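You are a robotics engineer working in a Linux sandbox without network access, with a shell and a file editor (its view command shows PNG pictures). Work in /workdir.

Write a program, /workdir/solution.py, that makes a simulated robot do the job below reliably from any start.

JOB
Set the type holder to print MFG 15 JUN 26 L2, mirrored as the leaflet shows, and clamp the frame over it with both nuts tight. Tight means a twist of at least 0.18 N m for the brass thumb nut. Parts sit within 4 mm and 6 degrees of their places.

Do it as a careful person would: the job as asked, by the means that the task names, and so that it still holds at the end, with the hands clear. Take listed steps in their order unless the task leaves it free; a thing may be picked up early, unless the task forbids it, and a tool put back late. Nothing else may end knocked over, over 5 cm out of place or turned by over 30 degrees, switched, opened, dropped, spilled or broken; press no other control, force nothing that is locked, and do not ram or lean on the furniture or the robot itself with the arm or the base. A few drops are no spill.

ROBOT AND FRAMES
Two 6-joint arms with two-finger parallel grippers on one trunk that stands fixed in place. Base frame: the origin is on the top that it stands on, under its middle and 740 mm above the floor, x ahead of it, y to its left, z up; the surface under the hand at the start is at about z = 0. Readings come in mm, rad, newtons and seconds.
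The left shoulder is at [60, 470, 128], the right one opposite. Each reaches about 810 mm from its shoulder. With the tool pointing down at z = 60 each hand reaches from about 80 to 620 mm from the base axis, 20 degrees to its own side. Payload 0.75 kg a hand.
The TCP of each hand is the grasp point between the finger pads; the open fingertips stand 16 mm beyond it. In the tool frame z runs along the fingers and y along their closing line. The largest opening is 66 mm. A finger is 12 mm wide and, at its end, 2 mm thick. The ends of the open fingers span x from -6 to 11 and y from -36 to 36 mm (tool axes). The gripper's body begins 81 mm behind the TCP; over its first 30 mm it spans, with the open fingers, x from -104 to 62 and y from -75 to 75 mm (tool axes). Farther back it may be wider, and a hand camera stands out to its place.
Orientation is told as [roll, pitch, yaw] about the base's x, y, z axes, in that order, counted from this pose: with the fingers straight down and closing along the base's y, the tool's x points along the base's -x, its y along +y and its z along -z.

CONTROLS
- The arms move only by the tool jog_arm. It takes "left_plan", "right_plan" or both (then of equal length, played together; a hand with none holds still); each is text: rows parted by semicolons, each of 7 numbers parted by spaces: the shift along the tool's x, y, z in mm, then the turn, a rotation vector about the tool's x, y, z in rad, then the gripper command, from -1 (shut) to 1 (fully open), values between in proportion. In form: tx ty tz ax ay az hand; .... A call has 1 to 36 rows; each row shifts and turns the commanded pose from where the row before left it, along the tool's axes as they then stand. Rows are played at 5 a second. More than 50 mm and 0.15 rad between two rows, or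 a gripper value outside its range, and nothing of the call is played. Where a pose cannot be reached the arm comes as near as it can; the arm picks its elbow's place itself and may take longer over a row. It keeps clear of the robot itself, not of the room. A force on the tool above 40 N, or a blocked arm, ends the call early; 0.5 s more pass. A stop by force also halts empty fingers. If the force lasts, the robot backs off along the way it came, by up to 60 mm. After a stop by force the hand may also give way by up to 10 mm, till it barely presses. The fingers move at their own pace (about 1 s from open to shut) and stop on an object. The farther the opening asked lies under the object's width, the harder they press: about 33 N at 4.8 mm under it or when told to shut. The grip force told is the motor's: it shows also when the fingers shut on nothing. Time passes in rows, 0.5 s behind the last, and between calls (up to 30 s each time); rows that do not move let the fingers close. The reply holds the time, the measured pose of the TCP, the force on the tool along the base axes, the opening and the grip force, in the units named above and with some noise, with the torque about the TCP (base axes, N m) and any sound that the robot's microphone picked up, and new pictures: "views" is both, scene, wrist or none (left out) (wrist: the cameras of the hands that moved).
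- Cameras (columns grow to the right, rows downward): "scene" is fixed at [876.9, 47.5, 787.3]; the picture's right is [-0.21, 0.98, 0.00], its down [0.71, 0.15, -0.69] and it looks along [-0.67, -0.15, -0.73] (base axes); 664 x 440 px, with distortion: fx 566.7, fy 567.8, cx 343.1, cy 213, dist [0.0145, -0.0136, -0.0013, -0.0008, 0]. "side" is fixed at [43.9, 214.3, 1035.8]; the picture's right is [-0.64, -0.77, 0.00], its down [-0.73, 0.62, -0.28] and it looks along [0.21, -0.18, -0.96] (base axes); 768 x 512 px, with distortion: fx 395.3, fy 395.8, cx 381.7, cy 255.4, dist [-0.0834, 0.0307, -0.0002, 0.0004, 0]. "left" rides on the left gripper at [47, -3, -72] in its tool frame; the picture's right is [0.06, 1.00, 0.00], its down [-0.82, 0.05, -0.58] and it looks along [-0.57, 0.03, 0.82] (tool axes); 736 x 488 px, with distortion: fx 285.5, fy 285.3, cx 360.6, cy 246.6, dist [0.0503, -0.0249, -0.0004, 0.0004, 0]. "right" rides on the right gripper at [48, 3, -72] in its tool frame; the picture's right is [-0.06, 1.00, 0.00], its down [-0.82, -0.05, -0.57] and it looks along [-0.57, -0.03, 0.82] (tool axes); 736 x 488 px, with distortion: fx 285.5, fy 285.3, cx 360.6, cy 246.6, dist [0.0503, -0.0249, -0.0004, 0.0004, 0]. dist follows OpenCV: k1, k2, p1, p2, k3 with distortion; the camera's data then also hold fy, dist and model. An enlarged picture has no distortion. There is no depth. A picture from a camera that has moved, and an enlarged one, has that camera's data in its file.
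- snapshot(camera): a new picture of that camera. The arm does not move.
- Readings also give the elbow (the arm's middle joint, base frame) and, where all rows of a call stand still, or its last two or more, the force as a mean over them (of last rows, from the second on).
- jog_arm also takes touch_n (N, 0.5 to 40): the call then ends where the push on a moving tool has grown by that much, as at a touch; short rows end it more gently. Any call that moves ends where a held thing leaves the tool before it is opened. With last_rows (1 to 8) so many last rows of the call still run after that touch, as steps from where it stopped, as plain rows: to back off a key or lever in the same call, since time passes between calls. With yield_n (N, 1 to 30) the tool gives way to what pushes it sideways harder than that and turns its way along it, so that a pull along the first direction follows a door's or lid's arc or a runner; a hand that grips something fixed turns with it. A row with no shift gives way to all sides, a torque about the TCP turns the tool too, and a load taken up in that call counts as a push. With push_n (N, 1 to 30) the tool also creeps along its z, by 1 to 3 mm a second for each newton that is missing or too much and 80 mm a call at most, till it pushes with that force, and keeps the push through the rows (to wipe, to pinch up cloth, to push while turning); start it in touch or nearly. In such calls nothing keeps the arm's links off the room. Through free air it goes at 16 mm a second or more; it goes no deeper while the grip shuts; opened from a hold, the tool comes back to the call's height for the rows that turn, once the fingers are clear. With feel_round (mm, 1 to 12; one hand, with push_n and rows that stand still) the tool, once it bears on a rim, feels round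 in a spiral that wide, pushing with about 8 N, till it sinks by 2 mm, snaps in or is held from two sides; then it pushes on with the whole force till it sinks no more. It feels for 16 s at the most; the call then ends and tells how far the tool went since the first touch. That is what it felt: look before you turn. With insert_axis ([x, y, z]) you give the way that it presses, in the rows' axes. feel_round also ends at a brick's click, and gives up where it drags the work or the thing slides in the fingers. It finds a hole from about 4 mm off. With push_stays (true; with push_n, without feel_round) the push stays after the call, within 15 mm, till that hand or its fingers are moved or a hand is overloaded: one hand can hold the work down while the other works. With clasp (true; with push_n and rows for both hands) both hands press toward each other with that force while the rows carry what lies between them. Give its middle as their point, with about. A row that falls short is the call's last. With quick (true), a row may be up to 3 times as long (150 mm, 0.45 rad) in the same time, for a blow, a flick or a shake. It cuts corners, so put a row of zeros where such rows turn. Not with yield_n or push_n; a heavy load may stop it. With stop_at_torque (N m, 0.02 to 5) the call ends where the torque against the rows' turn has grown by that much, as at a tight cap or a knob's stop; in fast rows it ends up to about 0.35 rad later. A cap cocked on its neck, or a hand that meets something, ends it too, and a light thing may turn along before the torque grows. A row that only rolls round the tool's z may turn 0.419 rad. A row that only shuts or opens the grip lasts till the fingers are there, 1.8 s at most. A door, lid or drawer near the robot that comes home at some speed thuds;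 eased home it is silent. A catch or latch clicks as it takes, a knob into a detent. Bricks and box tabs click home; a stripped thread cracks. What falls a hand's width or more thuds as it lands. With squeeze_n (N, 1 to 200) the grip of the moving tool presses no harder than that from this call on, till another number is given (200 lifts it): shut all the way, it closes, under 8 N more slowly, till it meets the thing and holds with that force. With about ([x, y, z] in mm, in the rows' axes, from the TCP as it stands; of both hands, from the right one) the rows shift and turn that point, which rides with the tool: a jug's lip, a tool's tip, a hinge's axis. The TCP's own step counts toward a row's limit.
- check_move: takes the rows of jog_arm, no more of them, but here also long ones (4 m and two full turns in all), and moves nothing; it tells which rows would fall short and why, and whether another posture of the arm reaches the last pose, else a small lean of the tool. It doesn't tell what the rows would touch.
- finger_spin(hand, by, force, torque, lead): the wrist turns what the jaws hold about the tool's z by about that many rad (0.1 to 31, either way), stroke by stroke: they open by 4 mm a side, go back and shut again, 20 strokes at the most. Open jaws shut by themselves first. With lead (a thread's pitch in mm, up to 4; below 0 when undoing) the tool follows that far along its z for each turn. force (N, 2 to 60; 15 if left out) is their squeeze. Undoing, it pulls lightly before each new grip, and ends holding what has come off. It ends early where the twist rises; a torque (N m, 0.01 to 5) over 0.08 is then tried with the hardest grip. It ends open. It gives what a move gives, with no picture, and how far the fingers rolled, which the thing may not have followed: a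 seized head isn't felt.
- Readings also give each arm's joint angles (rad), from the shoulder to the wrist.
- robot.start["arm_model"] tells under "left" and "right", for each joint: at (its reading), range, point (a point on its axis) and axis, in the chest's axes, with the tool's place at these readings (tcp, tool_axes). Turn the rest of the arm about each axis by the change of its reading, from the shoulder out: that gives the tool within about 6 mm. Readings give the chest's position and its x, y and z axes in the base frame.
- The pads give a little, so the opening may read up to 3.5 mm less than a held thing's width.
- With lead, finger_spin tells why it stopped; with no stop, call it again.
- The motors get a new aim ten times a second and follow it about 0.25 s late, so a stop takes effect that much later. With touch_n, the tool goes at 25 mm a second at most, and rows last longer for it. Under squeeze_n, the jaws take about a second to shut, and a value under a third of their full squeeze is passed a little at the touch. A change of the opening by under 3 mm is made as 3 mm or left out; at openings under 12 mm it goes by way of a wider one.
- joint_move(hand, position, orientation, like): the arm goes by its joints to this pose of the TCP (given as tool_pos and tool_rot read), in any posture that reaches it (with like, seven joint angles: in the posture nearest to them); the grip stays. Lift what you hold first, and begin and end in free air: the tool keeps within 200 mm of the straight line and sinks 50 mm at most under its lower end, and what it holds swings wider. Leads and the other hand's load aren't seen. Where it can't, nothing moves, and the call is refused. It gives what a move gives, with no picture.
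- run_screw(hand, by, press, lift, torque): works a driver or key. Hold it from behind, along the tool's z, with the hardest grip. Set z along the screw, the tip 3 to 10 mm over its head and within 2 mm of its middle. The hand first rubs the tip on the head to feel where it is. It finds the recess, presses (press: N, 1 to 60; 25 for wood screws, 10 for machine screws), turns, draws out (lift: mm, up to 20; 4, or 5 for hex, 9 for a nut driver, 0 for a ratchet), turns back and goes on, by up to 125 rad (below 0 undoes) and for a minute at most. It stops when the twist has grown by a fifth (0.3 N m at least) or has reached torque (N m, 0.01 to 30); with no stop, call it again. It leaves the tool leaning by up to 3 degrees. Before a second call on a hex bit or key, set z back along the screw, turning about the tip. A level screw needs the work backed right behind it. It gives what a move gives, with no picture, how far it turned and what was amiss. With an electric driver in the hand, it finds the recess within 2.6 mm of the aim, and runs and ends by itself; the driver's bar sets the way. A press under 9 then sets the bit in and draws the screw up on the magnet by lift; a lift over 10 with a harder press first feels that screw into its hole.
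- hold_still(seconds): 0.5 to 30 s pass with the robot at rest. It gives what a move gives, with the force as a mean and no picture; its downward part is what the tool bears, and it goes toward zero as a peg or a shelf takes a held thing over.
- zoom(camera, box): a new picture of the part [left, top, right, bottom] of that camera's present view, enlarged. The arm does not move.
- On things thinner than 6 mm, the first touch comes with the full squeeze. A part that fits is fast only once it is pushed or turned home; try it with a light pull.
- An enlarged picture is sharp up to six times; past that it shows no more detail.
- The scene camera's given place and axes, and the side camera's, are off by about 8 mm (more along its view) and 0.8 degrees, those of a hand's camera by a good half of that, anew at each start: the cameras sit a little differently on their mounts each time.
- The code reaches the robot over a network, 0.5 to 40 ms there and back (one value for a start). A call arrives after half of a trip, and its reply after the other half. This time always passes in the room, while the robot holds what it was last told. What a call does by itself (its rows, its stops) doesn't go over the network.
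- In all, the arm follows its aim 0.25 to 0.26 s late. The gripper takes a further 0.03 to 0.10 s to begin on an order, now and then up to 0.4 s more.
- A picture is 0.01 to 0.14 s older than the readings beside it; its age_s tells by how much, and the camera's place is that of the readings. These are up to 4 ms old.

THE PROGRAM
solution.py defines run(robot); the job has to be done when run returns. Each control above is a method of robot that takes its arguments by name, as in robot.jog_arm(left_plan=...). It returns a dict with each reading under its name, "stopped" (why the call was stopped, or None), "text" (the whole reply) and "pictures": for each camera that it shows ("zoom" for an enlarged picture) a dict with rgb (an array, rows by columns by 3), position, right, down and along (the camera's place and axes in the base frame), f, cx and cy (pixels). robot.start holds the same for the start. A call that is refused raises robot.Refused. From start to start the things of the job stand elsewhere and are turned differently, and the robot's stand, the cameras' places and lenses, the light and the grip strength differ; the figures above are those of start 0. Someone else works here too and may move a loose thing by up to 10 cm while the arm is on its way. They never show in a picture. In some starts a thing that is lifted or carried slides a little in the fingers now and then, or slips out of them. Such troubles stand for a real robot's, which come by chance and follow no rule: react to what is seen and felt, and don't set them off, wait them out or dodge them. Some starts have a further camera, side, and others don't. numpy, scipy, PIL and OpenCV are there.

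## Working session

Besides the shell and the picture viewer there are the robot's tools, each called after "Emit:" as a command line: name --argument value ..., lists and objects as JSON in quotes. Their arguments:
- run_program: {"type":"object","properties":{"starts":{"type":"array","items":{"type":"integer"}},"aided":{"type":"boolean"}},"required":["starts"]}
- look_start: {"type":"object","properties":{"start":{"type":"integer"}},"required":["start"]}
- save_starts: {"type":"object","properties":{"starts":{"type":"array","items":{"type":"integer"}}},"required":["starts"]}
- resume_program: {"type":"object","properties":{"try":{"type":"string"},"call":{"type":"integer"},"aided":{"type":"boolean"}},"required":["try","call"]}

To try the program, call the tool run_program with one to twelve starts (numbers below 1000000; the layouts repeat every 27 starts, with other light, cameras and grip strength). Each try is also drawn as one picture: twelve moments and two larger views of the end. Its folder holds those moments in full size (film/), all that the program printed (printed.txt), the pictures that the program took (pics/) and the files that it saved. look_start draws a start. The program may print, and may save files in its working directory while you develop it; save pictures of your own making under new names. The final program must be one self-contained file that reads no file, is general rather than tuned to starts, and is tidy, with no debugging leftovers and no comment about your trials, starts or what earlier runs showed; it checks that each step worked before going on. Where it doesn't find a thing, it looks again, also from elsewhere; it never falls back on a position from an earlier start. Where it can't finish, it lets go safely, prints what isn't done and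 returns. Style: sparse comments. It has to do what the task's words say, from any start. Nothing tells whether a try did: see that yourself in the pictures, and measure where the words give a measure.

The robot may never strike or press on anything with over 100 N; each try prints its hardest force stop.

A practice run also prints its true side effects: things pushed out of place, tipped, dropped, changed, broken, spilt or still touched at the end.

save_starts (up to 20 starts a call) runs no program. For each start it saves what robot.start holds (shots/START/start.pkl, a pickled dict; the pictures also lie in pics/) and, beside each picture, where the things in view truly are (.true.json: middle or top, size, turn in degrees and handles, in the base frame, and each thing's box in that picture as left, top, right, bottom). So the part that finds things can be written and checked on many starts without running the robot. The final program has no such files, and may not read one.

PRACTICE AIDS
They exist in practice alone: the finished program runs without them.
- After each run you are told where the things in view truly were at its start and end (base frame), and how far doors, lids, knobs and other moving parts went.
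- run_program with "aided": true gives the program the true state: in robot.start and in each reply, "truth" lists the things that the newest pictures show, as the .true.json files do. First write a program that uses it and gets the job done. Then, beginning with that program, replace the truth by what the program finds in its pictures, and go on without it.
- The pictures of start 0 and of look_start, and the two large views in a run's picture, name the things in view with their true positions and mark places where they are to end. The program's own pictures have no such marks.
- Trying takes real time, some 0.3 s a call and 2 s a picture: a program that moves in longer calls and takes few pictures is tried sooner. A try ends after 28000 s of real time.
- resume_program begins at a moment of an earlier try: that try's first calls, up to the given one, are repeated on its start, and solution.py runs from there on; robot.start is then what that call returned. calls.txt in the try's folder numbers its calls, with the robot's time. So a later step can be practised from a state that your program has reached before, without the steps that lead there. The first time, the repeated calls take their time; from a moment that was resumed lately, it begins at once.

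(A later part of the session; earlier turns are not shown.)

```bash
cd /workdir && cat src/30_models.py src/35_find.py
```

```text
HOLDER_TOP, SLOT_DEPTH, SLOT_END, SLOT_SIDE, STUD_AT, STUD_HEIGHT = 36.0, 12.0, 79.35, 11.45, 112.0, 14.0
FRAME_THICKNESS, FRAME_RESTING = 5.0, 19.0
NUT_RADIUS, NUT_HEIGHT = 13.0, 11.0
CASE_FLOOR, SORT_HEIGHT, SHOULDER, FOOT_HEIGHT, FOOT_SIDE, BODY_SIDE, BEVEL = 4.0, 30.0, 28.0, 12.0, 11.0, 8.5, 0.8
FINGERTIP = np.array([3.7, 0, 16.0])

LINE = ["MFG", "1", "5", "JUN", "2", "6", "L", "2"]

# The faces as seen from above, in tenths of a mm; each outline has the raised part on its right.
GLYPHS = {
    "MFG": "142,-67 142,17 139,22 107,-21 73,26 72,-66 52,-66 52,63 71,63 108,15 144,63 162,64 162,-66; 4,-67 4,-8 "
           "-40,-9 -40,13 4,13 4,42 -40,42 -40,64 25,64 26,-66; -137,-68 -164,-59 -164,1 -121,1 -121,-21 -142,-21 "
           "-142,-40 -132,-45 -114,-46 -91,-36 -80,-19 -77,-2 -79,15 -92,33 -112,42 -131,42 -162,30 -162,54 -128,66 "
           "-94,61 -73,46 -60,25 -55,-1 -60,-28 -74,-49 -94,-63 -121,-69",
    "JUN": "-131,-36 -130,64 -114,64 -114,4 -111,-4 -51,65 -37,65 -37,-36 -54,-36 -54,35 -116,-35; 6,-34 -5,-26 "
           "-14,-13 -17,3 -16,65 1,64 1,-7 14,-18 32,-20 45,-15 53,-5 53,65 70,65 70,1 66,-16 56,-29 31,-37; 108,-67 "
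           "98,-58 92,-45 91,65 109,65 109,-38 113,-48 128,-51 126,-68",
    "JUL": "-114,-36 -114,-19 -71,-19 -71,65 -53,65 -53,-35; -10,-34 -20,-27 -30,-13 -33,2 -32,65 -15,64 -15,-6 "
           "-1,-18 17,-20 30,-15 37,-5 37,65 54,65 54,3 51,-14 40,-28 16,-38; 89,-67 76,-47 76,58 77,64 93,65 93,-36 "
           "96,-48 113,-52 110,-68",
    "EXP": "83,-68 83,-46 139,-45 139,-12 86,-12 87,10 138,11 138,43 84,42 85,65 162,65 162,-68; -66,-68 -9,0 -63,65 "
           "-32,65 7,19 45,64 74,65 21,1 80,-68 47,-68 6,-17 -37,-68; -101,-68 -101,-14 -137,-11 -151,-4 -161,10 "
           "-163,25 -160,40 -153,53 -135,64 -78,65 -77,-68; -101,9 -102,43 -121,43 -134,40 -139,30 -136,17 -126,10",
    "1": "-12,-69 -12,64 11,65 11,-68",
    "2": "-42,-68 -42,-45 1,-44 -22,-13 -32,9 -34,24 -29,46 -11,62 13,65 28,60 39,53 39,21 23,37 9,42 -7,37 -12,19 "
         "-3,-4 41,-63 43,-67",
    "3": "2,-68 -20,-63 -34,-43 -36,-18 -24,3 -31,15 -34,30 -30,46 -23,55 -10,62 10,65 31,60 31,37 27,36 9,42 -4,40"
         " -10,35 -10,21 1,13 14,12 14,-10 -5,-12 -12,-21 -13,-32 -7,-40 3,-45 18,-43 34,-35 34,-59 19,-66",
    "5": "-19,-64 -34,-45 -39,-26 -35,-7 -24,9 7,20 6,44 -33,43 -32,65 28,65 28,-5 -4,-6 -13,-15 -16,-27 -10,-38 "
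         "9,-46 38,-36 38,-59 9,-69",
    "6": "-23,-64 -37,-46 -40,-28 -38,-13 -29,1 -15,9 9,11 -1,27 -25,47 -12,65 9,48 26,27 37,3 39,-21 36,-39 28,-54"
         " 15,-63 -5,-67; 3,-45 13,-38 17,-29 16,-16 -1,-11 -15,-16 -19,-31 -10,-43",
    "7": "15,-67 -44,65 43,65 43,41 -4,41 -8,41 36,-58",
    "L": "-41,-68 -41,-46 16,-45 17,64 40,65 39,-67",
}


def loop(points):
    return list(zip(points, points[1:] + points[:1]))


def rectangle(x0, x1, y0, y1, z):
    return loop([(x0, y0, z), (x1, y0, z), (x1, y1, z), (x0, y1, z)])


def arc(x, y, z, radius, middle=0.0, half=np.pi, pieces=16):
    """Short tangents to a level circle."""
    angles = middle + half * ((2 * np.arange(pieces) + 1) / pieces - 1)
    out = np.stack([np.cos(angles), np.sin(angles), 0 * angles], 1)
    along = np.cross(Z, out) * radius * 0.1
    return list(zip((x, y, z) + radius * out - along, (x, y, z) + radius * out + along))


def cylinder(eye, x, y, bottom, top, radius, pieces=8):
    """The outline of an upright cylinder."""
    towards = np.arctan2(eye[1] - y, eye[0] - x)
    half = np.arccos(min(radius / max(np.hypot(eye[0] - x, eye[1] - y), 1e-6), 1))
    edges = arc(x, y, top, radius, towards + np.pi, np.pi - half, pieces)
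    if half > 0.8:
        edges += arc(x, y, bottom, radius, towards, half, pieces)
        for angle in (towards - half, towards + half):
            side = np.array([x + radius * np.cos(angle), y + radius * np.sin(angle), 0])
            edges.append((side + Z * bottom, side + Z * top))
    return edges


def block(x0, x1, y0, y1, z0, z1):
    return np.array([(x, y, z) for x in (x0, x1) for y in (y0, y1) for z in (z0, z1)], float)


def holder_body(eye):
    """The holder without its slot; the origin is the middle of its top."""
    edges = rectangle(-126, 126, -22, 22, 0)
    near, far = (eye[1] + (side - eye[1]) * (1 + 27.9 / max(eye[2], 1)) for side in (-22, 22))
    if near > -37:
        edges.append(((-75, -38, -27.9), (75, -38, -27.9)))
    if near > -34:
        edges += [((x, -38, -27.9), (x, min(near - 1, -24), -27.9)) for x in (-75, 75)]
    if near > -23:
        edges.append(((-75, -24, -27.9), (75, -24, -27.9)))
    if near > -39:
        level = -36 if eye[1] < -40 else -28.5
        edges += [((s * 82, -39.8, level), (s * 124, -39.8, level)) for s in (-1, 1)]
    if far < 38:
        level = -36 if eye[1] > 40 else -28.5
        edges.append(((-124, 39.8, level), (124, 39.8, level)))
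    return edges


def holder_edges(eye):
    edges = holder_body(eye) + rectangle(-SLOT_END, SLOT_END, -SLOT_SIDE, SLOT_SIDE, 0)
    for x in (-STUD_AT, STUD_AT):
        edges += cylinder(eye, x, 0, 0, STUD_HEIGHT - 0.2, 2.9, 3)
    return edges


def frame_edges(eye):
    """The origin is the middle of the frame's top."""
    edges = rectangle(-126, 126, -20, 20, 0) + rectangle(-80.5, 80.5, -9.35, 9.35, 0)
    for side in (-1, 1):
        edges += arc(side * STUD_AT, 0, 0, 3.8, pieces=8)
        if side * eye[1] > 20 + 0.1 * eye[2]:
            edges.append(((-126, side * 20, -4.8), (126, side * 20, -4.8)))
    return edges


def finger_edges(opening):
    """The fingers' outline as the hand's camera sees it; the origin is the TCP."""
    edges = []
    for side in (-1, 1):
        front, back, root, shoulder, heel = finger_corners(opening, side)[:5]
        edges += [(front, back), (back, root), (shoulder, heel)]
    return lambda eye: edges


def finger_corners(opening, side):
    corners = np.array([(8.8, 0, 16), (-1.3, 0, 16), (-7.8, 0, -24), (8.8, 1.2, 16), (11, 10.3, 0), (14.5, 25, -24),
                        (16, 40, -34), (10, 70, -34), (-15, 0, -72), (-15, 70, -72)])
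    return (corners + (0, opening / 2, 0)) * (1, side, 1)


def box_outline(eye, low, high, bevel):
    """The outline of a box with rounded edges."""
    edges = []
    for a, b, c in ((0, 1, 2), (1, 2, 0), (2, 0, 1)):
        for signs in ((-1, -1), (-1, 1), (1, -1), (1, 1)):
            corner = np.where(np.array(signs) > 0, high[[b, c]], low[[b, c]])
            sight = (eye[[b, c]] - corner) * signs
            if sight[0] * sight[1] < 0:
                ends = np.zeros((2, 3))
                ends[:, [b, c]] = corner + bevel * (unit(abs(sight[::-1])) - 1) * signs
                ends[:, a] = low[a] + bevel, high[a] - bevel
                edges.append(ends)
    return edges


def behind(eye, points, low, high):
    """Which points the box hides from the eye."""
    rays = points - eye
    rays = np.where(abs(rays) < 1e-9, 1e-9, rays)
    a, b = (low - eye) / rays, (high - eye) / rays
    return np.minimum(a, b).max(-1) < np.minimum(np.maximum(a, b).min(-1), 1)


def unhidden(eye, edges, boxes, pieces=5):
    edges = np.array(edges, float).reshape(-1, 2, 3)
    marks = edges[:, :1] + np.linspace(0, 1, pieces + 1)[:, None] * (edges[:, 1:] - edges[:, :1])
    parts = np.stack([marks[:, :-1], marks[:, 1:]], 2).reshape(-1, 2, 3)
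    for low, high in boxes:
        parts = parts[~behind(eye, parts, low + 0.4, high - 0.4).any(1)]
    return list(parts)


def sort_width(name):
    return 36.0 if len(name) > 1 else 14.0


def sort_boxes(name):
    """A sort's foot and body; the origin is the middle of its underside."""
    half = sort_width(name) / 2
    return [(np.array([-half, -FOOT_SIDE, 0]), np.array([half, FOOT_SIDE, FOOT_HEIGHT])),
            (np.array([-half, -BODY_SIDE, FOOT_HEIGHT]), np.array([half, BODY_SIDE, SHOULDER]))]


def sort_corners(name):
    half = sort_width(name) / 2
    return np.vstack([block(-half, half, -FOOT_SIDE, FOOT_SIDE, 0, FOOT_HEIGHT),
                      block(-half, half, -BODY_SIDE, BODY_SIDE, SHOULDER, SORT_HEIGHT)])


def glyph_outlines(name):
    return [np.array([p.split(",") for p in outline.split()], float) / 10 for outline in GLYPHS[name].split(";")]


def glyph_edges(eye, name):
    edges = []
    for outline in glyph_outlines(name):
        for a, b in loop(list(outline)):
            facing = (b - a)[0] * (eye[1] - a[1]) > (b - a)[1] * (eye[0] - a[0])
            z = SHOULDER if facing else SORT_HEIGHT
            edges.append(((*a, z), (*b, z)))
    return edges if eye[2] > SORT_HEIGHT else []


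def sort_edges(name):
    def edges(eye):
        foot, body = sort_boxes(name)
        upper = [e for e in box_outline(eye, *body, BEVEL) if e[:, 2].max() > FOOT_HEIGHT + 1]
        return (glyph_edges(eye, name) + unhidden(eye, box_outline(eye, *foot, BEVEL), [body], 3)
                + unhidden(eye, upper, [foot], 2))
    return edges


def nut_edges(eye):
    """The origin is the middle of the nut's top."""
    return cylinder(eye, 0, 0, -NUT_HEIGHT + 0.3, -0.3, NUT_RADIUS - 0.1, 14) + arc(0, 0, 0, 3.3, pieces=10)


RED, GREEN = (1, -2, 1), (-1, 2, -1)
GLYPH_SCALE, GLYPH_WINDOW, GLYPH_TURNS = 1.5, 64, 72


def blobs(mask, scale):
    """Each blob's window, its own mask in that window and its area."""
    count, labels, stats, _ = cv2.connectedComponentsWithStats(mask.astype(np.uint8))
    for k in range(1, count):
        x, y, width, height, area = stats[k]
        window = slice(y, y + height), slice(x, x + width)
        yield window, labels[window] == k, area / scale ** 2


def standard(patch):
    patch = cv2.GaussianBlur(patch.astype(np.float32), (0, 0), 0.6 * GLYPH_SCALE).ravel()
    return unit(patch - patch.mean())


@lru_cache
def glyph_bank():
    """Every face at every turn about its red's middle: (name, yaw, middle) and the patterns."""
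    keys, patterns = [], []
    for name in GLYPHS:
        outlines = glyph_outlines(name)
        moments = [cv2.moments(o.astype(np.float32)) for o in outlines]
        signs = [-np.sign(cv2.contourArea(o.astype(np.float32), True)) for o in outlines]
        total = sum(s * np.array([m["m10"], m["m01"], m["m00"]]) for s, m in zip(signs, moments))
        middle = total[:2] / total[2]
        for yaw in np.arange(GLYPH_TURNS) * 2 * np.pi / GLYPH_TURNS:
            turn, image = rot(Z * yaw)[:2, :2], np.zeros((4 * GLYPH_WINDOW,) * 2, np.uint8)
            cv2.fillPoly(image, [np.rint((o - middle) @ turn.T * 4 * GLYPH_SCALE + 2 * GLYPH_WINDOW - 0.5).astype(np.int32)
                                 for o in outlines], 255)
            keys.append((name, yaw, turn @ middle))
            patterns.append(standard(cv2.resize(image, (GLYPH_WINDOW,) * 2, interpolation=cv2.INTER_AREA)))
    return keys, np.array(patterns)


def red_marks(picture, z):
    """The red marks that are wholly in view at level z, each as (middle, patch of its redness)."""
    red = picture.soft @ np.array(RED, np.float32) / (cv2.dilate(picture.soft[..., 0], np.ones((5, 5))) + 30)
    red, seen = picture.from_above(np.maximum(red, 0), z, GLYPH_SCALE)
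    red = cv2.morphologyEx(cv2.GaussianBlur(red, (0, 0), 0.7), cv2.MORPH_TOPHAT, np.ones((15, 15)))
    marked = (red > 0.05) & (red > 0.35 * cv2.dilate(red, np.ones((15, 15))))
    border = cv2.dilate((~seen).astype(np.uint8), np.ones((3, 3))) > 0
    for window, own, area in blobs(cv2.dilate(marked.astype(np.uint8), np.ones((6, 6))), GLYPH_SCALE):
        if 60 < area < 900 and max(own.shape) < 50 * GLYPH_SCALE and (own & border[window]).sum() < 12:
            patch = np.where(own, red[window], 0)
            patch = np.pad(np.clip(patch / np.percentile(patch[own], 90) - 0.25, 0, 0.75), 2).astype(np.float32)
            moments = cv2.moments(patch)
            middle = np.array([moments["m10"], moments["m01"]]) / moments["m00"]
            yield ((middle - 2 + (window[1].start, window[0].start)) / GLYPH_SCALE + TABLE_LOW,
                   cv2.getRectSubPix(patch, (GLYPH_WINDOW + 2,) * 2, tuple(middle)))


def find_sorts(picture, floor=CASE_FLOOR):
    """The upright sorts in view, each as (name, pose, likeness)."""
    keys, patterns = glyph_bank()
    shifts, found = [(1, 1), (0, 1), (2, 1), (1, 0), (1, 2)], []
    for middle, patch in red_marks(picture, floor + SORT_HEIGHT - 0.7):
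        likeness = patterns @ np.array([standard(patch[y:y + GLYPH_WINDOW, x:x + GLYPH_WINDOW]) for x, y in shifts]).T
        k, shift = np.unravel_index(likeness.argmax(), likeness.shape)
        name, yaw, offset = keys[k]
        if likeness.max() > 0.8:
            place = middle + (np.array(shifts[shift]) - 1) / GLYPH_SCALE - offset
            found.append((name, flat(*place, floor, yaw), likeness.max()))
    return found


def find_nuts(picture, level=0.0):
    """Fits of the nuts in view that lie at this level."""
    yellow = (picture.soft[..., :2].min(2) - picture.soft[..., 2]) / (picture.soft.max(2) + 30)
    yellow, _ = picture.from_above(yellow, level + 0.7 * NUT_HEIGHT, 1)
    green, found = picture.tint(GREEN), []
    for window, own, area in blobs(cv2.morphologyEx((yellow > 0.2).astype(np.uint8), cv2.MORPH_OPEN, np.ones((4, 4))), 1):
        middle = np.argwhere(own).mean(0)[::-1] + (window[1].start, window[0].start) + TABLE_LOW
        guess = pose((*middle, level + NUT_HEIGHT))
        ring = picture.pixels(carry(guess, [a for a, _ in arc(0, 0, -NUT_HEIGHT / 2, 27)]))
        if 220 < area < 1300 and (level > 0 or (picture.sample(ring, green) > 0.1).mean() > 0.3):
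            fit = Fit(picture, nut_edges, guess, [3, 3, 4, 0.01, 0.01, 1e-4]).search(2)
            if fit.score > 0.55:
                found.append(fit)
    return found


def find_bars(picture, z, width, most=4):
    """Poses at which something as long as the holder may lie on the green top."""
    scale = 0.25
    thing, _ = picture.from_above(np.clip(1.3 - picture.tint(GREEN) / 0.15, 0, 1), z, scale, 0.45)
    best, yaws = np.full(thing.shape, -1.0), np.zeros(thing.shape)
    y, x = np.mgrid[-38:39, -38:39] / scale
    for yaw in np.arange(-np.pi, 0, np.pi / 40):
        along, across = abs(x * np.cos(yaw) + y * np.sin(yaw)), abs(y * np.cos(yaw) - x * np.sin(yaw))
        inside = (along < 124) & (across < width / 2)
        around = (along < 146) & (across < width / 2 + 26) & ((along > 130) | (across > width / 2 + 6))
        value = cv2.filter2D(thing, -1, (inside / inside.sum() - around / around.sum()).astype(np.float32))
        best, yaws = np.maximum(best, value), np.where(value > best, yaw, yaws)
    found = []
    while len(found) < most and best.max() > 0.3:
        row, column = np.unravel_index(best.argmax(), best.shape)
        found.append(flat(*(np.array([column, row]) / scale + TABLE_LOW), z, yaws[row, column]))
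        cv2.circle(best, (int(column), int(row)), int(70 * scale), -1, -1)
    return found


def lightness(picture, T):
    """How light a bar's two ends are against the green top."""
    spots = picture.pixels(carry(T, [(x, y, 0) for x in (-100, -90, 90, 100) for y in (-14, 14)]))
    spots = spots[picture.shows(spots)]
    table = picture.soft[(picture.tint(GREEN) > 0.15) & (picture.free > 0)]
    return float(np.median(picture.sample(spots)) / np.median(table.mean(1))) if len(spots) and len(table) else np.nan


def find_bar(picture, model, z, width, light, slack):
    """The best fit of the holder (light) or the frame (dark); the camera may be turned by slack."""
    fits = []
    for guess in find_bars(picture, z - 0.1 * width, width):
        guess[2, 3] = z
        if (lightness(picture, guess) > 0.75) == light:
            fit = Fit(picture, model, guess, [12, 7, 5 + 150 * slack, slack, slack, 0.05]).search()
            if fit.score > 0.72 and fit.count > 70 and (lightness(picture, fit.pose) > 0.75) == light:
                fits.append(fit)
    return max(fits, key=lambda fit: fit.score * fit.count, default=None)


def find_holder(picture, slack=0.015):
    return find_bar(picture, holder_edges, HOLDER_TOP, 76, True, slack)


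def find_frame(picture, slack=0.015):
    return find_bar(picture, frame_edges, FRAME_RESTING, 40, False, slack)
```

```bash
cd /workdir && cat src/40_arm.py
```

```text
class Trouble(Exception):
    """A step did not work."""


class OutOfReach(Trouble):
    pass


def pointing(place, yaw, tilt=0.0):
    """A tool pose with the fingers down; a positive tilt leans the hand to its camera's side."""
    return pose(place, rot(Z * yaw) @ FINGERS_DOWN @ rot(-Y * tilt))


def between(a, b, share, turn):
    return pose(a[:3, 3] + (b[:3, 3] - a[:3, 3]) * share, rot(turn * share) @ a[:3, :3])


class Chain:
    """An arm's kinematics."""

    JOINTS = [0, 1, 3, 4, 5, 6]

    def __init__(self, model, chest):
        self.zero = np.array(model["at"])[self.JOINTS]
        self.low, self.high = np.array(model["range"])[self.JOINTS].T
        self.points = carry(chest, np.array(model["point"])[self.JOINTS])
        self.axes = unit(np.array(model["axis"])[self.JOINTS]) @ chest[:3, :3].T
        self.tool = chest @ pose(model["tcp"], upright(model["tool_axes"]))
        self.shoulder = self.points[1]

    def links(self, joints):
        T, out = np.eye(4), []
        for point, axis, angle in zip(self.points, self.axes, joints - self.zero):
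            turn = rot(axis * angle)
            T = T @ pose(point - turn @ point, turn)
            out.append(T)
        return np.array(out)

    def forward(self, joints):
        return self.links(joints)[-1] @ self.tool

    def solve(self, T, joints):
        for _ in range(40):
            links = self.links(joints)
            now = links[-1] @ self.tool
            axes = np.einsum("kij,kj->ki", links[:, :3, :3], self.axes)
            points = np.einsum("kij,kj->ki", links[:, :3, :3], self.points) + links[:, :3, 3]
            J = np.hstack([np.cross(axes, now[:3, 3] - points) / 300, axes]).T
            miss = np.r_[(T[:3, 3] - now[:3, 3]) / 300, rotvec(T[:3, :3] @ now[:3, :3].T)]
            if abs(miss).max() < 2e-5:
                return joints
            step = np.linalg.solve(J.T @ J + 1e-6 * np.eye(6), J.T @ miss)
            joints = joints + step * min(1, 0.35 / abs(step).max())
        return None

    def guess(self, T):
        """Joint angles from which solve finds the usual posture for this pose."""
        out = T[:3, 3] - 200 * T[:3, 2] - self.shoulder
        home = self.tool[:3, 3] - self.shoulder
        swing = wrap(np.arctan2(out[1], out[0]) - np.arctan2(home[1], home[0])) * np.sign(self.axes[0, 2])
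        joints = np.array([self.zero[0] + swing, 0.3, 1.4, 0, 1.4, 0])
        now = self.forward(joints)
        joints[5] = wrap(np.arctan2(T[:3, 0] @ now[:3, 1], T[:3, 0] @ now[:3, 0]) * self.roll_sense())
        return joints

    def roll_sense(self):
        return np.sign(self.axes[5] @ self.tool[:3, 2])

    def room(self, joints):
        """How far the nearest joint is from its end."""
        if joints is None:
            return -1.0
        return min((joints - self.low - [0, 0, 0.1, 0, 0, 0]).min(), (self.high - joints).min())


class Arm:
    """One arm, moved in true poses: it makes up for its joints' friction and its readings' error."""

    def __init__(self, robot, side):
        start = robot.start
        self.robot, self.side = robot, side
        self.chain = Chain(start["arm_model"][side], pose(start["chest position"], upright(start["chest axes"])))
        self.offset, self.lean = np.zeros(3), np.eye(3)
        self.told_mount = inv(self.chain.tool) @ Picture(start["pictures"][side]).told
        self.mount = self.told_mount
        self.note(start)
        self.opening = min(self.width, 66.0)
        self.restart()

    def note(self, reply):
        turn = Rotation.from_euler("xyz", reply[self.side + "_tool_rot"]).as_matrix() @ FINGERS_DOWN
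        self.reply, self.reading = reply, pose(reply[self.side + "_tool_pos"], turn)
        self.joints = np.array(reply[self.side + "_joint angles"])[Chain.JOINTS]
        self.width = reply[self.side + "_grip_width"]
        self.force = np.array(reply[self.side + "_force"])

    @property
    def pose(self):
        return pose(self.reading[:3, 3] + self.offset, self.lean @ self.reading[:3, :3])

    def as_read(self, T):
        return pose(T[:3, 3] - self.offset, self.lean.T @ T[:3, :3])

    def correct(self, error):
        """Takes it that the hand truly is at error @ pose."""
        true = error @ self.pose
        self.offset, self.lean = true[:3, 3] - self.reading[:3, 3], true[:3, :3] @ self.reading[:3, :3].T

    def room(self, T):
        T = self.as_read(T)
        return self.chain.room(self.chain.solve(T, self.chain.guess(T)))

    def reaches(self, *poses):
        return all(self.room(T) > 0.04 for T in poses)

    def present(self):
        joints = self.chain.solve(self.reading, self.joints)
        return self.joints if joints is None else joints

    def friction(self, joints):
        """How far each joint trails its command; at the shoulder that grows with the load."""
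        out = norm((self.chain.forward(joints)[:3, 3] - self.chain.shoulder)[:2]) / 550
        return np.array([4.5, 3 + 9.5 * out ** 1.5, 6.5, 2.5, 1, 3]) * 1e-3

    def restart(self):
        """For when the robot has put the command back to where the arm stands."""
        self.goal = self.driven = self.present()
        self.sag, self.play = np.zeros(6), np.zeros(6)

    def rebase(self):
        """For when the hand is free: what it trails its goal by is taken as sag."""
        now = self.present()
        self.sag, self.goal, self.driven = self.sag + self.driven - now, now, now

    def command(self):
        return self.chain.forward(self.driven + self.sag + self.play)

    def row(self, before, after):
        change = inv(before) @ after
        return " ".join(f"{v:.5f}" for v in (*change[:3, 3], *rotvec(change), self.opening / 33 - 1))

    def can_go(self, *stops):
        """Whether the arm gets through these poses without meeting the robot."""
        if not self.reaches(*stops):
            return False
        poses = [self.chain.forward(self.goal)] + [self.as_read(T) for T in stops]
        plan = ";".join(self.row(a, b) for a, b in zip(poses, poses[1:]))
        self.checked = self.robot.check_move(**{self.side + "_plan": plan})["text"]
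        return "short" not in self.checked

    def path(self, stops, step):
        joints, out = self.goal, []
        for stop in stops:
            a, b = self.chain.forward(joints), self.as_read(stop)
            turn = rotvec(b[:3, :3] @ a[:3, :3].T)
            for turn in (turn, turn - 2 * np.pi * unit(turn))[:1 + (norm(turn) > 1)]:
                rows = int(max(norm(b[:3, 3] - a[:3, 3]) / step, norm(turn) / min(step / 150, 0.12))) + 1
                shares = np.arange(1, rows + 1) / rows
                if rows > 3:
                    shares = np.r_[shares[0] / 3, shares[:-1], 1 - shares[0] / 3, 1]
                leg = [joints]
                for share in shares:
                    leg.append(self.chain.solve(between(a, b, share, turn), leg[-1]))
                    if self.chain.room(leg[-1]) < min(0.0, self.chain.room(joints)):
                        break
                else:
                    break
            else:
                raise OutOfReach(f"the {self.side} hand can't reach {np.round(stop[:3, 3])}")
            out, joints = out + leg[1:], leg[-1]
        return out

    def move(self, *stops, step=30.0, rest=1, opening=None, **options):
        """Goes on from the last goal through these poses. Tells whether it ran to the end."""
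        if opening is not None:
            self.opening = opening
        path = self.path(stops, step)
        path += [path[-1] if path else self.goal] * rest
        for first in range(0, len(path), 36):
            rows = []
            for joints in path[first:first + 36]:
                before, step = self.command(), joints - self.driven
                moves = (abs(step) > 1.5e-3) | (step * self.play > 0)
                self.play = np.where(moves, np.sign(step) * self.friction(joints), self.play)
                self.goal, self.driven = joints, np.where(moves, joints, self.driven)
                rows.append(self.row(before, self.command()))
            self.note(self.robot.jog_arm(**{self.side + "_plan": ";".join(rows)}, views="none", **options))
            if self.reply["stopped"] or "short by" in self.reply["text"]:
                self.restart()
                return False
        return True

    def settle(self, T, within=1.0, tries=5, step=30.0):
        """Moves through free air to T and corrects till it is there."""
        for _ in range(tries):
            self.rebase()
            if not self.move(T, step=step):
                return False
            miss = inv(T) @ self.pose
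            if norm(miss[:3, 3]) < within and norm(rotvec(miss)) < 0.012 * max(within, 0.7):
                return True
        return False

    def grip(self, opening, **options):
        self.move(opening=opening, rest=2, **options)
        return self.width

    def look(self, point=None, span=0.0):
        """A picture from the hand's camera; with a point, an enlarged one of span mm around it."""
        if point is None:
            data = self.robot.snapshot(camera=self.side)["pictures"][self.side]
        else:
            wide = Picture(self.robot.start["pictures"][self.side], self.pose @ self.mount)
            size = np.array([wide.w, wide.h]) * np.clip(span * wide.scale(point) / wide.h, 1 / 6, 1)
            corner = np.clip(wide.pixels(point) - size / 2, 0, (wide.w, wide.h) - size)
            data = self.robot.zoom(camera=self.side, box=[int(v) for v in (*corner, *(corner + size))])
            data = data["pictures"]["zoom"]
        picture = Picture(data)
        self.reading = picture.told @ inv(self.told_mount)
        picture.camera = self.pose @ self.mount
        picture.whole = picture.free
        picture.free = picture.without(*(carry(self.pose, finger_corners(self.width, side)) for side in (-1, 1)),
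                                       grow=int(picture.K[0, 0] / 90))
        return picture

    def calibrate(self, picture):
        """Finds the camera's true place on the hand from the fingers in its picture."""
        picture.camera = self.told_mount
        fits = [Fit(picture, finger_edges(self.width), pose(Z * z), [5, 4, 3, 0.01, 0.01, 0.01]).search(3)
                for z in (-5, 0, 5)]
        best = max(fits, key=lambda fit: fit.score)
        best = Fit(picture, best.model, pose(best.pose[:3, 3]), [5, 5, 5, 0.01, 0.01, 0.01]).refine()
        if best.score > 0.7:
            self.mount = inv(best.pose) @ self.told_mount
        return best.score
```

```bash
cd /workdir && cat src/50_bench.py src/60_sorts.py dev/debug.py dev/e3.py dev/build.py dev/lib.py
```

```text
class Bench:
    """The two arms and what is known of the holder."""

    PARKS = {"left": pointing((250, 330, 240), -0.6), "right": pointing((250, -340, 240), 0.6)}

    def __init__(self, robot):
        self.robot = robot
        self.left, self.right = Arm(robot, "left"), Arm(robot, "right")
        self.holder = None
        self.row = []

    def prepare(self):
        for arm in (self.right, self.left):
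            seen = arm.calibrate(Picture(self.robot.start["pictures"][arm.side]))
            self.park(arm)
            if seen < 0.85 and arm.calibrate(Picture(self.robot.snapshot(camera=arm.side)["pictures"][arm.side])) < 0.7 > seen:
                raise Trouble(f"the {arm.side} camera doesn't show its fingers")
        self.locate_holder()

    def park(self, arm):
        self.travel(arm, self.PARKS[arm.side], 150, within=30)

    def travel(self, arm, T, height, within=3.0, step=30.0):
        """Goes to T with the TCP at least this high on the way."""
        arm.rebase()
        here = arm.pose
        stops = [shifted(P, Z * (height - P[2, 3])) for P in (here, T) if P[2, 3] < height - 2]
        if norm((T - here)[:2, 3]) < 20:
            stops = []
        if not arm.move(*stops, T, step=step):
            raise Trouble(f"the {arm.side} arm was stopped on its way")
        if norm((T - arm.pose)[:3, 3]) > within:
            arm.settle(T, within)

    def fixed_pictures(self):
        for camera in ("scene", "side"):
            if camera in self.robot.start["pictures"]:
                yield Picture(self.robot.snapshot(camera=camera)["pictures"][camera])

    def locate_holder(self):
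        """Takes the holder's yaw from a fixed camera and its place from the left hand's."""
        arm = self.left
        rough = next(filter(None, map(find_holder, self.fixed_pictures())), None)
        middle = rough.pose[:2, 3] if rough else np.array([240.0, -20.0])
        for aside in ((0, 40), (-50, 60), (60, 60)):
            self.travel(arm, pointing((*(middle + aside), 200), 0), 200, within=15)
            fit = find_holder(arm.look(), 0.05)
            if fit:
                break
        else:
            raise Trouble("the holder wasn't found")
        level = levelling(fit.pose[:3, 2]) @ fit.pose[:3, :3]
        yaw = yaw_of(rough.pose if rough else level)
        reach = rot(Z * yaw) @ fit.pose[:3, :3].T @ (fit.pose - arm.pose)[:3, 3]
        self.holder = flat(*(arm.pose[:3, 3] + reach)[:2], HOLDER_TOP, yaw)
        arm.correct(self.holder @ inv(fit.pose))

    def in_holder(self, u, v=0.0, z=0.0):
        return self.holder @ pose((u, v, z))

    def row_bodies(self):
        return [carry(self.in_holder(u, 0, -SLOT_DEPTH), sort_corners(name)) for name, u in self.row]

    def sight_holder(self, arm, spread, *bodies, model=holder_edges):
        """Corrects the arm's readings by a look at the holder; bodies hide parts of it."""
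        picture = arm.look()
        turn = 0.004 + spread / 300
        fit = Fit(picture, model, self.holder, [spread, spread, spread, turn, turn, turn],
                  carry(inv(self.holder), arm.pose[:3, 3]), picture.without(*self.row_bodies(), *bodies)).search()
        if fit.score < 0.5 or fit.count < 40:
            raise Trouble("the holder wasn't seen clearly")
        arm.correct(self.holder @ inv(fit.pose))
        picture.camera = arm.pose @ arm.mount
        return picture


class Compositor:
    """Sets the line with the left hand."""

    OPEN, CARRY = 36.0, 100.0

    def __init__(self, bench):
        self.bench, self.arm = bench, bench.left
        self.known = []
        self.case_yaw = yaw_of(bench.holder)

    def survey(self, x, y):
        arm = self.arm
        self.bench.travel(arm, pointing((x, y, 220), 0), 150, within=15)
        zooms = []
        for middle, _ in list(red_marks(arm.look(), CASE_FLOOR + SORT_HEIGHT)):
            spot = np.r_[middle, CASE_FLOOR + SORT_HEIGHT]
            if len(zooms) < 6 and not any(zoom.shows(zoom.pixels(spot + block(-24, 24, -24, 24, 0, 0))).all() for zoom in zooms):
                zooms.append(arm.look(spot, 170))
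                for sort in find_sorts(zooms[-1]):
                    self.remember(*sort)
        yaws = [yaw_of(T) for name, T, _ in self.known if name != "1"]
        if yaws:
            self.case_yaw = min(yaws, key=lambda yaw: abs(wrap(np.array(yaws) - yaw)).sum())

    def remember(self, name, T, likeness):
        if not any(norm((T - other)[:2, 3]) < 15 and before > likeness for _, other, before in self.known):
            self.forget(T)
            self.known.append((name, T, likeness))

    def forget(self, T):
        self.known = [sort for sort in self.known if norm((T - sort[1])[:2, 3]) > 15]

    def facing(self, name, T):
        """The 1 looks the same turned round, so it is taken to stand like the others."""
        turned = name == "1" and abs(wrap(yaw_of(T) - self.case_yaw)) > np.pi / 2
        return T @ flat(0, 0, 0, np.pi * turned)

    @staticmethod
    def hold(name, tilt):
        """The hand's pose in a sort's frame."""
        return pointing((-2.5 if len(name) == 1 else 0, 0, 17), 0, tilt) @ pose(-FINGERTIP)

    def free_end(self):
        name, u = self.bench.row[-1] if self.bench.row else (None, SLOT_END)
        return u - (sort_width(name) / 2 if name else 0)

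    def measure(self, name, guess, spread, span=60):
        picture = self.arm.look(carry(guess, (0, 0, 20)), span)
        return Fit(picture, sort_edges(name), guess, spread, (0, 0, 24)).search(3)

    def pick(self, name, rough, tilt):
        arm, hold = self.arm, self.hold(name, tilt)
        arm.opening = self.OPEN
        self.bench.travel(arm, shifted(self.facing(name, rough) @ hold, Z * 60), self.CARRY, within=5)
        near = [s for s in find_sorts(arm.look(carry(rough, (0, 0, 25)), 110)) if s[0] == name]
        self.forget(rough)
        if not near:
            raise Trouble(f"{name} isn't where it was")
        T = self.facing(name, min(near, key=lambda s: norm((s[1] - rough)[:2, 3]))[1])
        arm.settle(shifted(T @ hold, Z * 22), 2)
        fit = self.measure(name, T, [3, 3, 3, 0.025, 0.025, 0.06])
        if fit.score < 0.55:
            raise Trouble(f"{name} wasn't seen clearly")
        middle = carry(fit.pose, (0, 0, 24))
        error = pose(middle, levelling(fit.pose[:3, 2])) @ pose(-middle)
        arm.correct(error)
        T = error @ fit.pose
        arm.settle(shifted(T @ hold, Z * 8), 1.2, 3, step=10)
        arm.settle(T @ hold, 1.0, 3, step=10)
        held = inv(arm.pose) @ T
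        arm.grip(0)
        arm.move(shifted(T @ hold, Z * 12), step=8)
        return pose(held[:3, 3] * (1, 0, 1), inv(hold)[:3, :3])

    def check_held(self, name, held):
        arm = self.arm
        if not 12.5 < arm.width < 19:
            raise Trouble(f"{name} isn't in the fingers")
        fit = self.measure(name, arm.pose @ held, [2, 0.7, 2, 0.015, 0.08, 0.015])
        if fit.score < 0.45:
            raise Trouble(f"{name} isn't seen in the fingers")
        return inv(arm.pose) @ fit.pose

    def insert(self, name, held, side):
        """Dips one edge of the foot into the slot, brings it to the wall and rights it on the way down."""
        arm, bench = self.arm, self.bench
        half = sort_width(name) / 2
        home = self.free_end() - half
        gap = min(5.0, (home - half + SLOT_END) / 2)

        def at(inside, depth, roll, ahead=0.0):
            edge = bench.in_holder(home - gap + ahead, side * (SLOT_SIDE - inside), -depth)
            return edge @ pose(turn=rot(-X * side * roll)) @ pose((0, -side * FOOT_SIDE, 0)) @ inv(held)

        bench.travel(arm, at(3, -32, 0.14), self.CARRY, step=25)
        held = self.check_held(name, held)
        bench.sight_holder(arm, 5, carry(arm.pose @ held, sort_corners(name)))
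        arm.settle(at(3, -22, 0.14), 1.0)
        arm.settle(at(3, -5, 0.14), 1.0, step=8)
        bench.sight_holder(arm, 1, carry(arm.pose @ held, sort_corners(name)))
        arm.settle(at(3, -2.5, 0.14), 0.8, step=5)
        arm.rebase()
        arm.move(at(3, 1.8, 0.14), at(-3, 2.2, 0.14), at(-3, 6, 0.07), at(-1.5, 10, 0), at(0.45, 13.5, 0), step=2)
        sunk = -(inv(bench.holder) @ arm.pose @ held)[2, 3]
        if sunk < SLOT_DEPTH - 2:
            arm.move(at(0.45, -25, 0), step=10)
            return False
        arm.move(at(0.45, 12, 0), at(0.45, 12, 0, gap + 2.5), step=2)
        u = (inv(bench.holder) @ arm.pose @ held)[0, 3]
        arm.move(at(0.45, 12.5, 0, u - home + gap), step=2)
        arm.grip(28)
        arm.move(shifted(arm.pose, Z * 20), shifted(arm.pose, Z * 45), step=12)
        bench.row.append((name, u))
        return True

    def set_sort(self, name):
        arm, bench = self.arm, self.bench
        home = bench.in_holder(self.free_end() - sort_width(name) / 2 + 4, 0, -SLOT_DEPTH)
        tilt = next((t for t in (0.2, 0.3, 0.4, 0.5) if arm.room(shifted(home @ self.hold(name, t), Z * 50)) > 0.25), 0.6)
        rough = max((s for s in self.known if s[0] == name), key=lambda s: s[2])[1]
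        held = self.pick(name, rough, tilt)
        for side in (1, -1, 1):
            if self.insert(name, held, side):
                break
        else:
            raise Trouble(f"{name} didn't go into the slot")
        bench.sight_holder(arm, 2)
        fit = self.measure(name, bench.in_holder(bench.row[-1][1], 0, -SLOT_DEPTH), [2, 0.5, 1, 0.02, 0.02, 0.02])
        bench.row[-1] = name, (inv(bench.holder) @ fit.pose)[0, 3]

    def set_line(self):
        self.survey(170, 250)
        self.survey(300, 250)
        for name in LINE:
            self.set_sort(name)
import pickle,os,sys,time
np.set_printoptions(precision=1,suppress=True,linewidth=200)
os.makedirs('ov',exist_ok=True);_log=open('log.txt','w',buffering=1);_n=[0];_B=[];_M=[]
def log(*a): print(*a,file=_log)
def _where():
    f=sys._getframe(2);out=[]
    while f and len(out)<2:
        if f.f_code.co_name not in('_move','_search','search','<lambda>','<listcomp>','_grip','grip','measure'):out.append(f.f_code.co_name)
        f=f.f_back
    return '<'.join(out)
def _pp(T): return f'{T[:3,3]} {np.degrees(rotvec(T))}'
_om=Arm.move
def _move(self,*stops,**k):
    q0=self.present();ok=_om(self,*stops,**k);goal=self.chain.forward(self.goal)
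    miss=self.reading[:3,3]-goal[:3,3];r=np.degrees(rotvec(self.reading[:3,:3]@goal[:3,:3].T))
    log(f"{self.reply['clock']:.0f} {self.side[0]} {_where()} at{self.pose[:3,3]} miss{miss}{r} F{self.force} w{self.width}",'' if ok else 'STOP '+str(self.reply['stopped']),*[l for l in self.reply['text'].split('\n') if not l.startswith(('left_','right_','chest','clock','left joints','right joints'))])
    _M.append((self.side,_where(),q0,self.driven,self.sag,self.play,self.present()));return ok
Arm.move=_move
_os=Fit.search
def _search(self,*a,**k):
    _os(self,*a,**k);p=self.picture;_n[0]+=1;w=_where()
    if not w.startswith('calibrate'):
        im=p.rgb[:,:,::-1].copy();im[self.free==0]//=2
        try:
            for q in self.points(self.change,600)[1]: cv2.circle(im,(int(q[0]*16),int(q[1]*16)),14,(255,0,255),-1,cv2.LINE_AA,4)
        except Exception: pass
        cv2.imwrite(f'ov/{_n[0]:03d}.jpg',im,[1,88])
        log(f"   fit{_n[0]} {w} s{self.score:.2f} n{self.count} d{self.change[:3]}{np.degrees(self.change[3:])} e{self.error[:3]}",'H:'+_pp(inv(_B[0].holder)@self.pose) if _B and _B[0].holder is not None and 'sight' not in w else '')
    return self
Fit.search=_search
_ob=Bench.__init__
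def _bi(self,r): _ob(self,r);_B.append(self)
Bench.__init__=_bi
_ot=Trouble.__init__
def _ti(self,*a): _ot(self,*a);log('!!',*a)
Trouble.__init__=_ti
_run=run
def run(robot):
    try:_run(robot)
    finally: pickle.dump(_M,open('moves.pkl','wb'))
def run(robot):
    b=Bench(robot);b.prepare();log(_pp(b.holder));c=Compositor(b)
    c.set_line()
    print(b.row)
import glob,sys
s=''.join(open(f).read() for f in sorted(glob.glob('/workdir/src/*.py')))
for f in sys.argv[1:]: s+='\n\n'+open(f).read()
open('/workdir/solution.py','w').write(s)
import glob,pickle,json,sys,time
for _f in sorted(glob.glob('/workdir/src/*.py')): exec(compile(open(_f).read(),_f,'exec'))
np.set_printoptions(precision=2,suppress=True,linewidth=200)
def loadpic(path):
    d=json.load(open(path[:-4]+'.json')); d['rgb']=cv2.imread(path)[:,:,::-1].copy(); return d
def readpose(r,h): return pose(r[h+'_tool_pos'],Rotation.from_euler('xyz',r[h+'_tool_rot']).as_matrix()@FINGERS_DOWN)
def overlay(pic,items,im=None,col=(0,0,255)):
    if im is None:
        im=pic.rgb[:,:,::-1].copy()
    for model,T in items:
        for e in np.array(model(carry(inv(T),pic.eye)),float):
            P=carry(T,e[0]+(e[1]-e[0])*np.linspace(0,1,8)[:,None]);P=P[carry(inv(pic.camera),P)[:,2]>5]
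            if len(P)>1: cv2.polylines(im,[np.round(np.clip(pic.pixels(P),-3000,3000)*16).astype(np.int32)],False,col,1,cv2.LINE_AA,4)
    return im
def tile(ims,cols,sc=1,out='/workdir/tmp/a.png',labels=None):
    ims=[cv2.resize(i,None,fx=sc,fy=sc,interpolation=cv2.INTER_AREA if sc<1 else cv2.INTER_CUBIC) for i in ims]
    H=max(i.shape[0] for i in ims);W=max(i.shape[1] for i in ims);rows=(len(ims)+cols-1)//cols
    c=np.zeros((rows*H,cols*W,3),np.uint8)
    for k,i in enumerate(ims):
        i=np.ascontiguousarray(i)
        if labels: cv2.putText(i,str(labels[k]),(3,14),0,0.45,(0,255,255),1)
        c[k//cols*H:k//cols*H+i.shape[0],k%cols*W:k%cols*W+i.shape[1]]=i
    cv2.imwrite(out,c)
```

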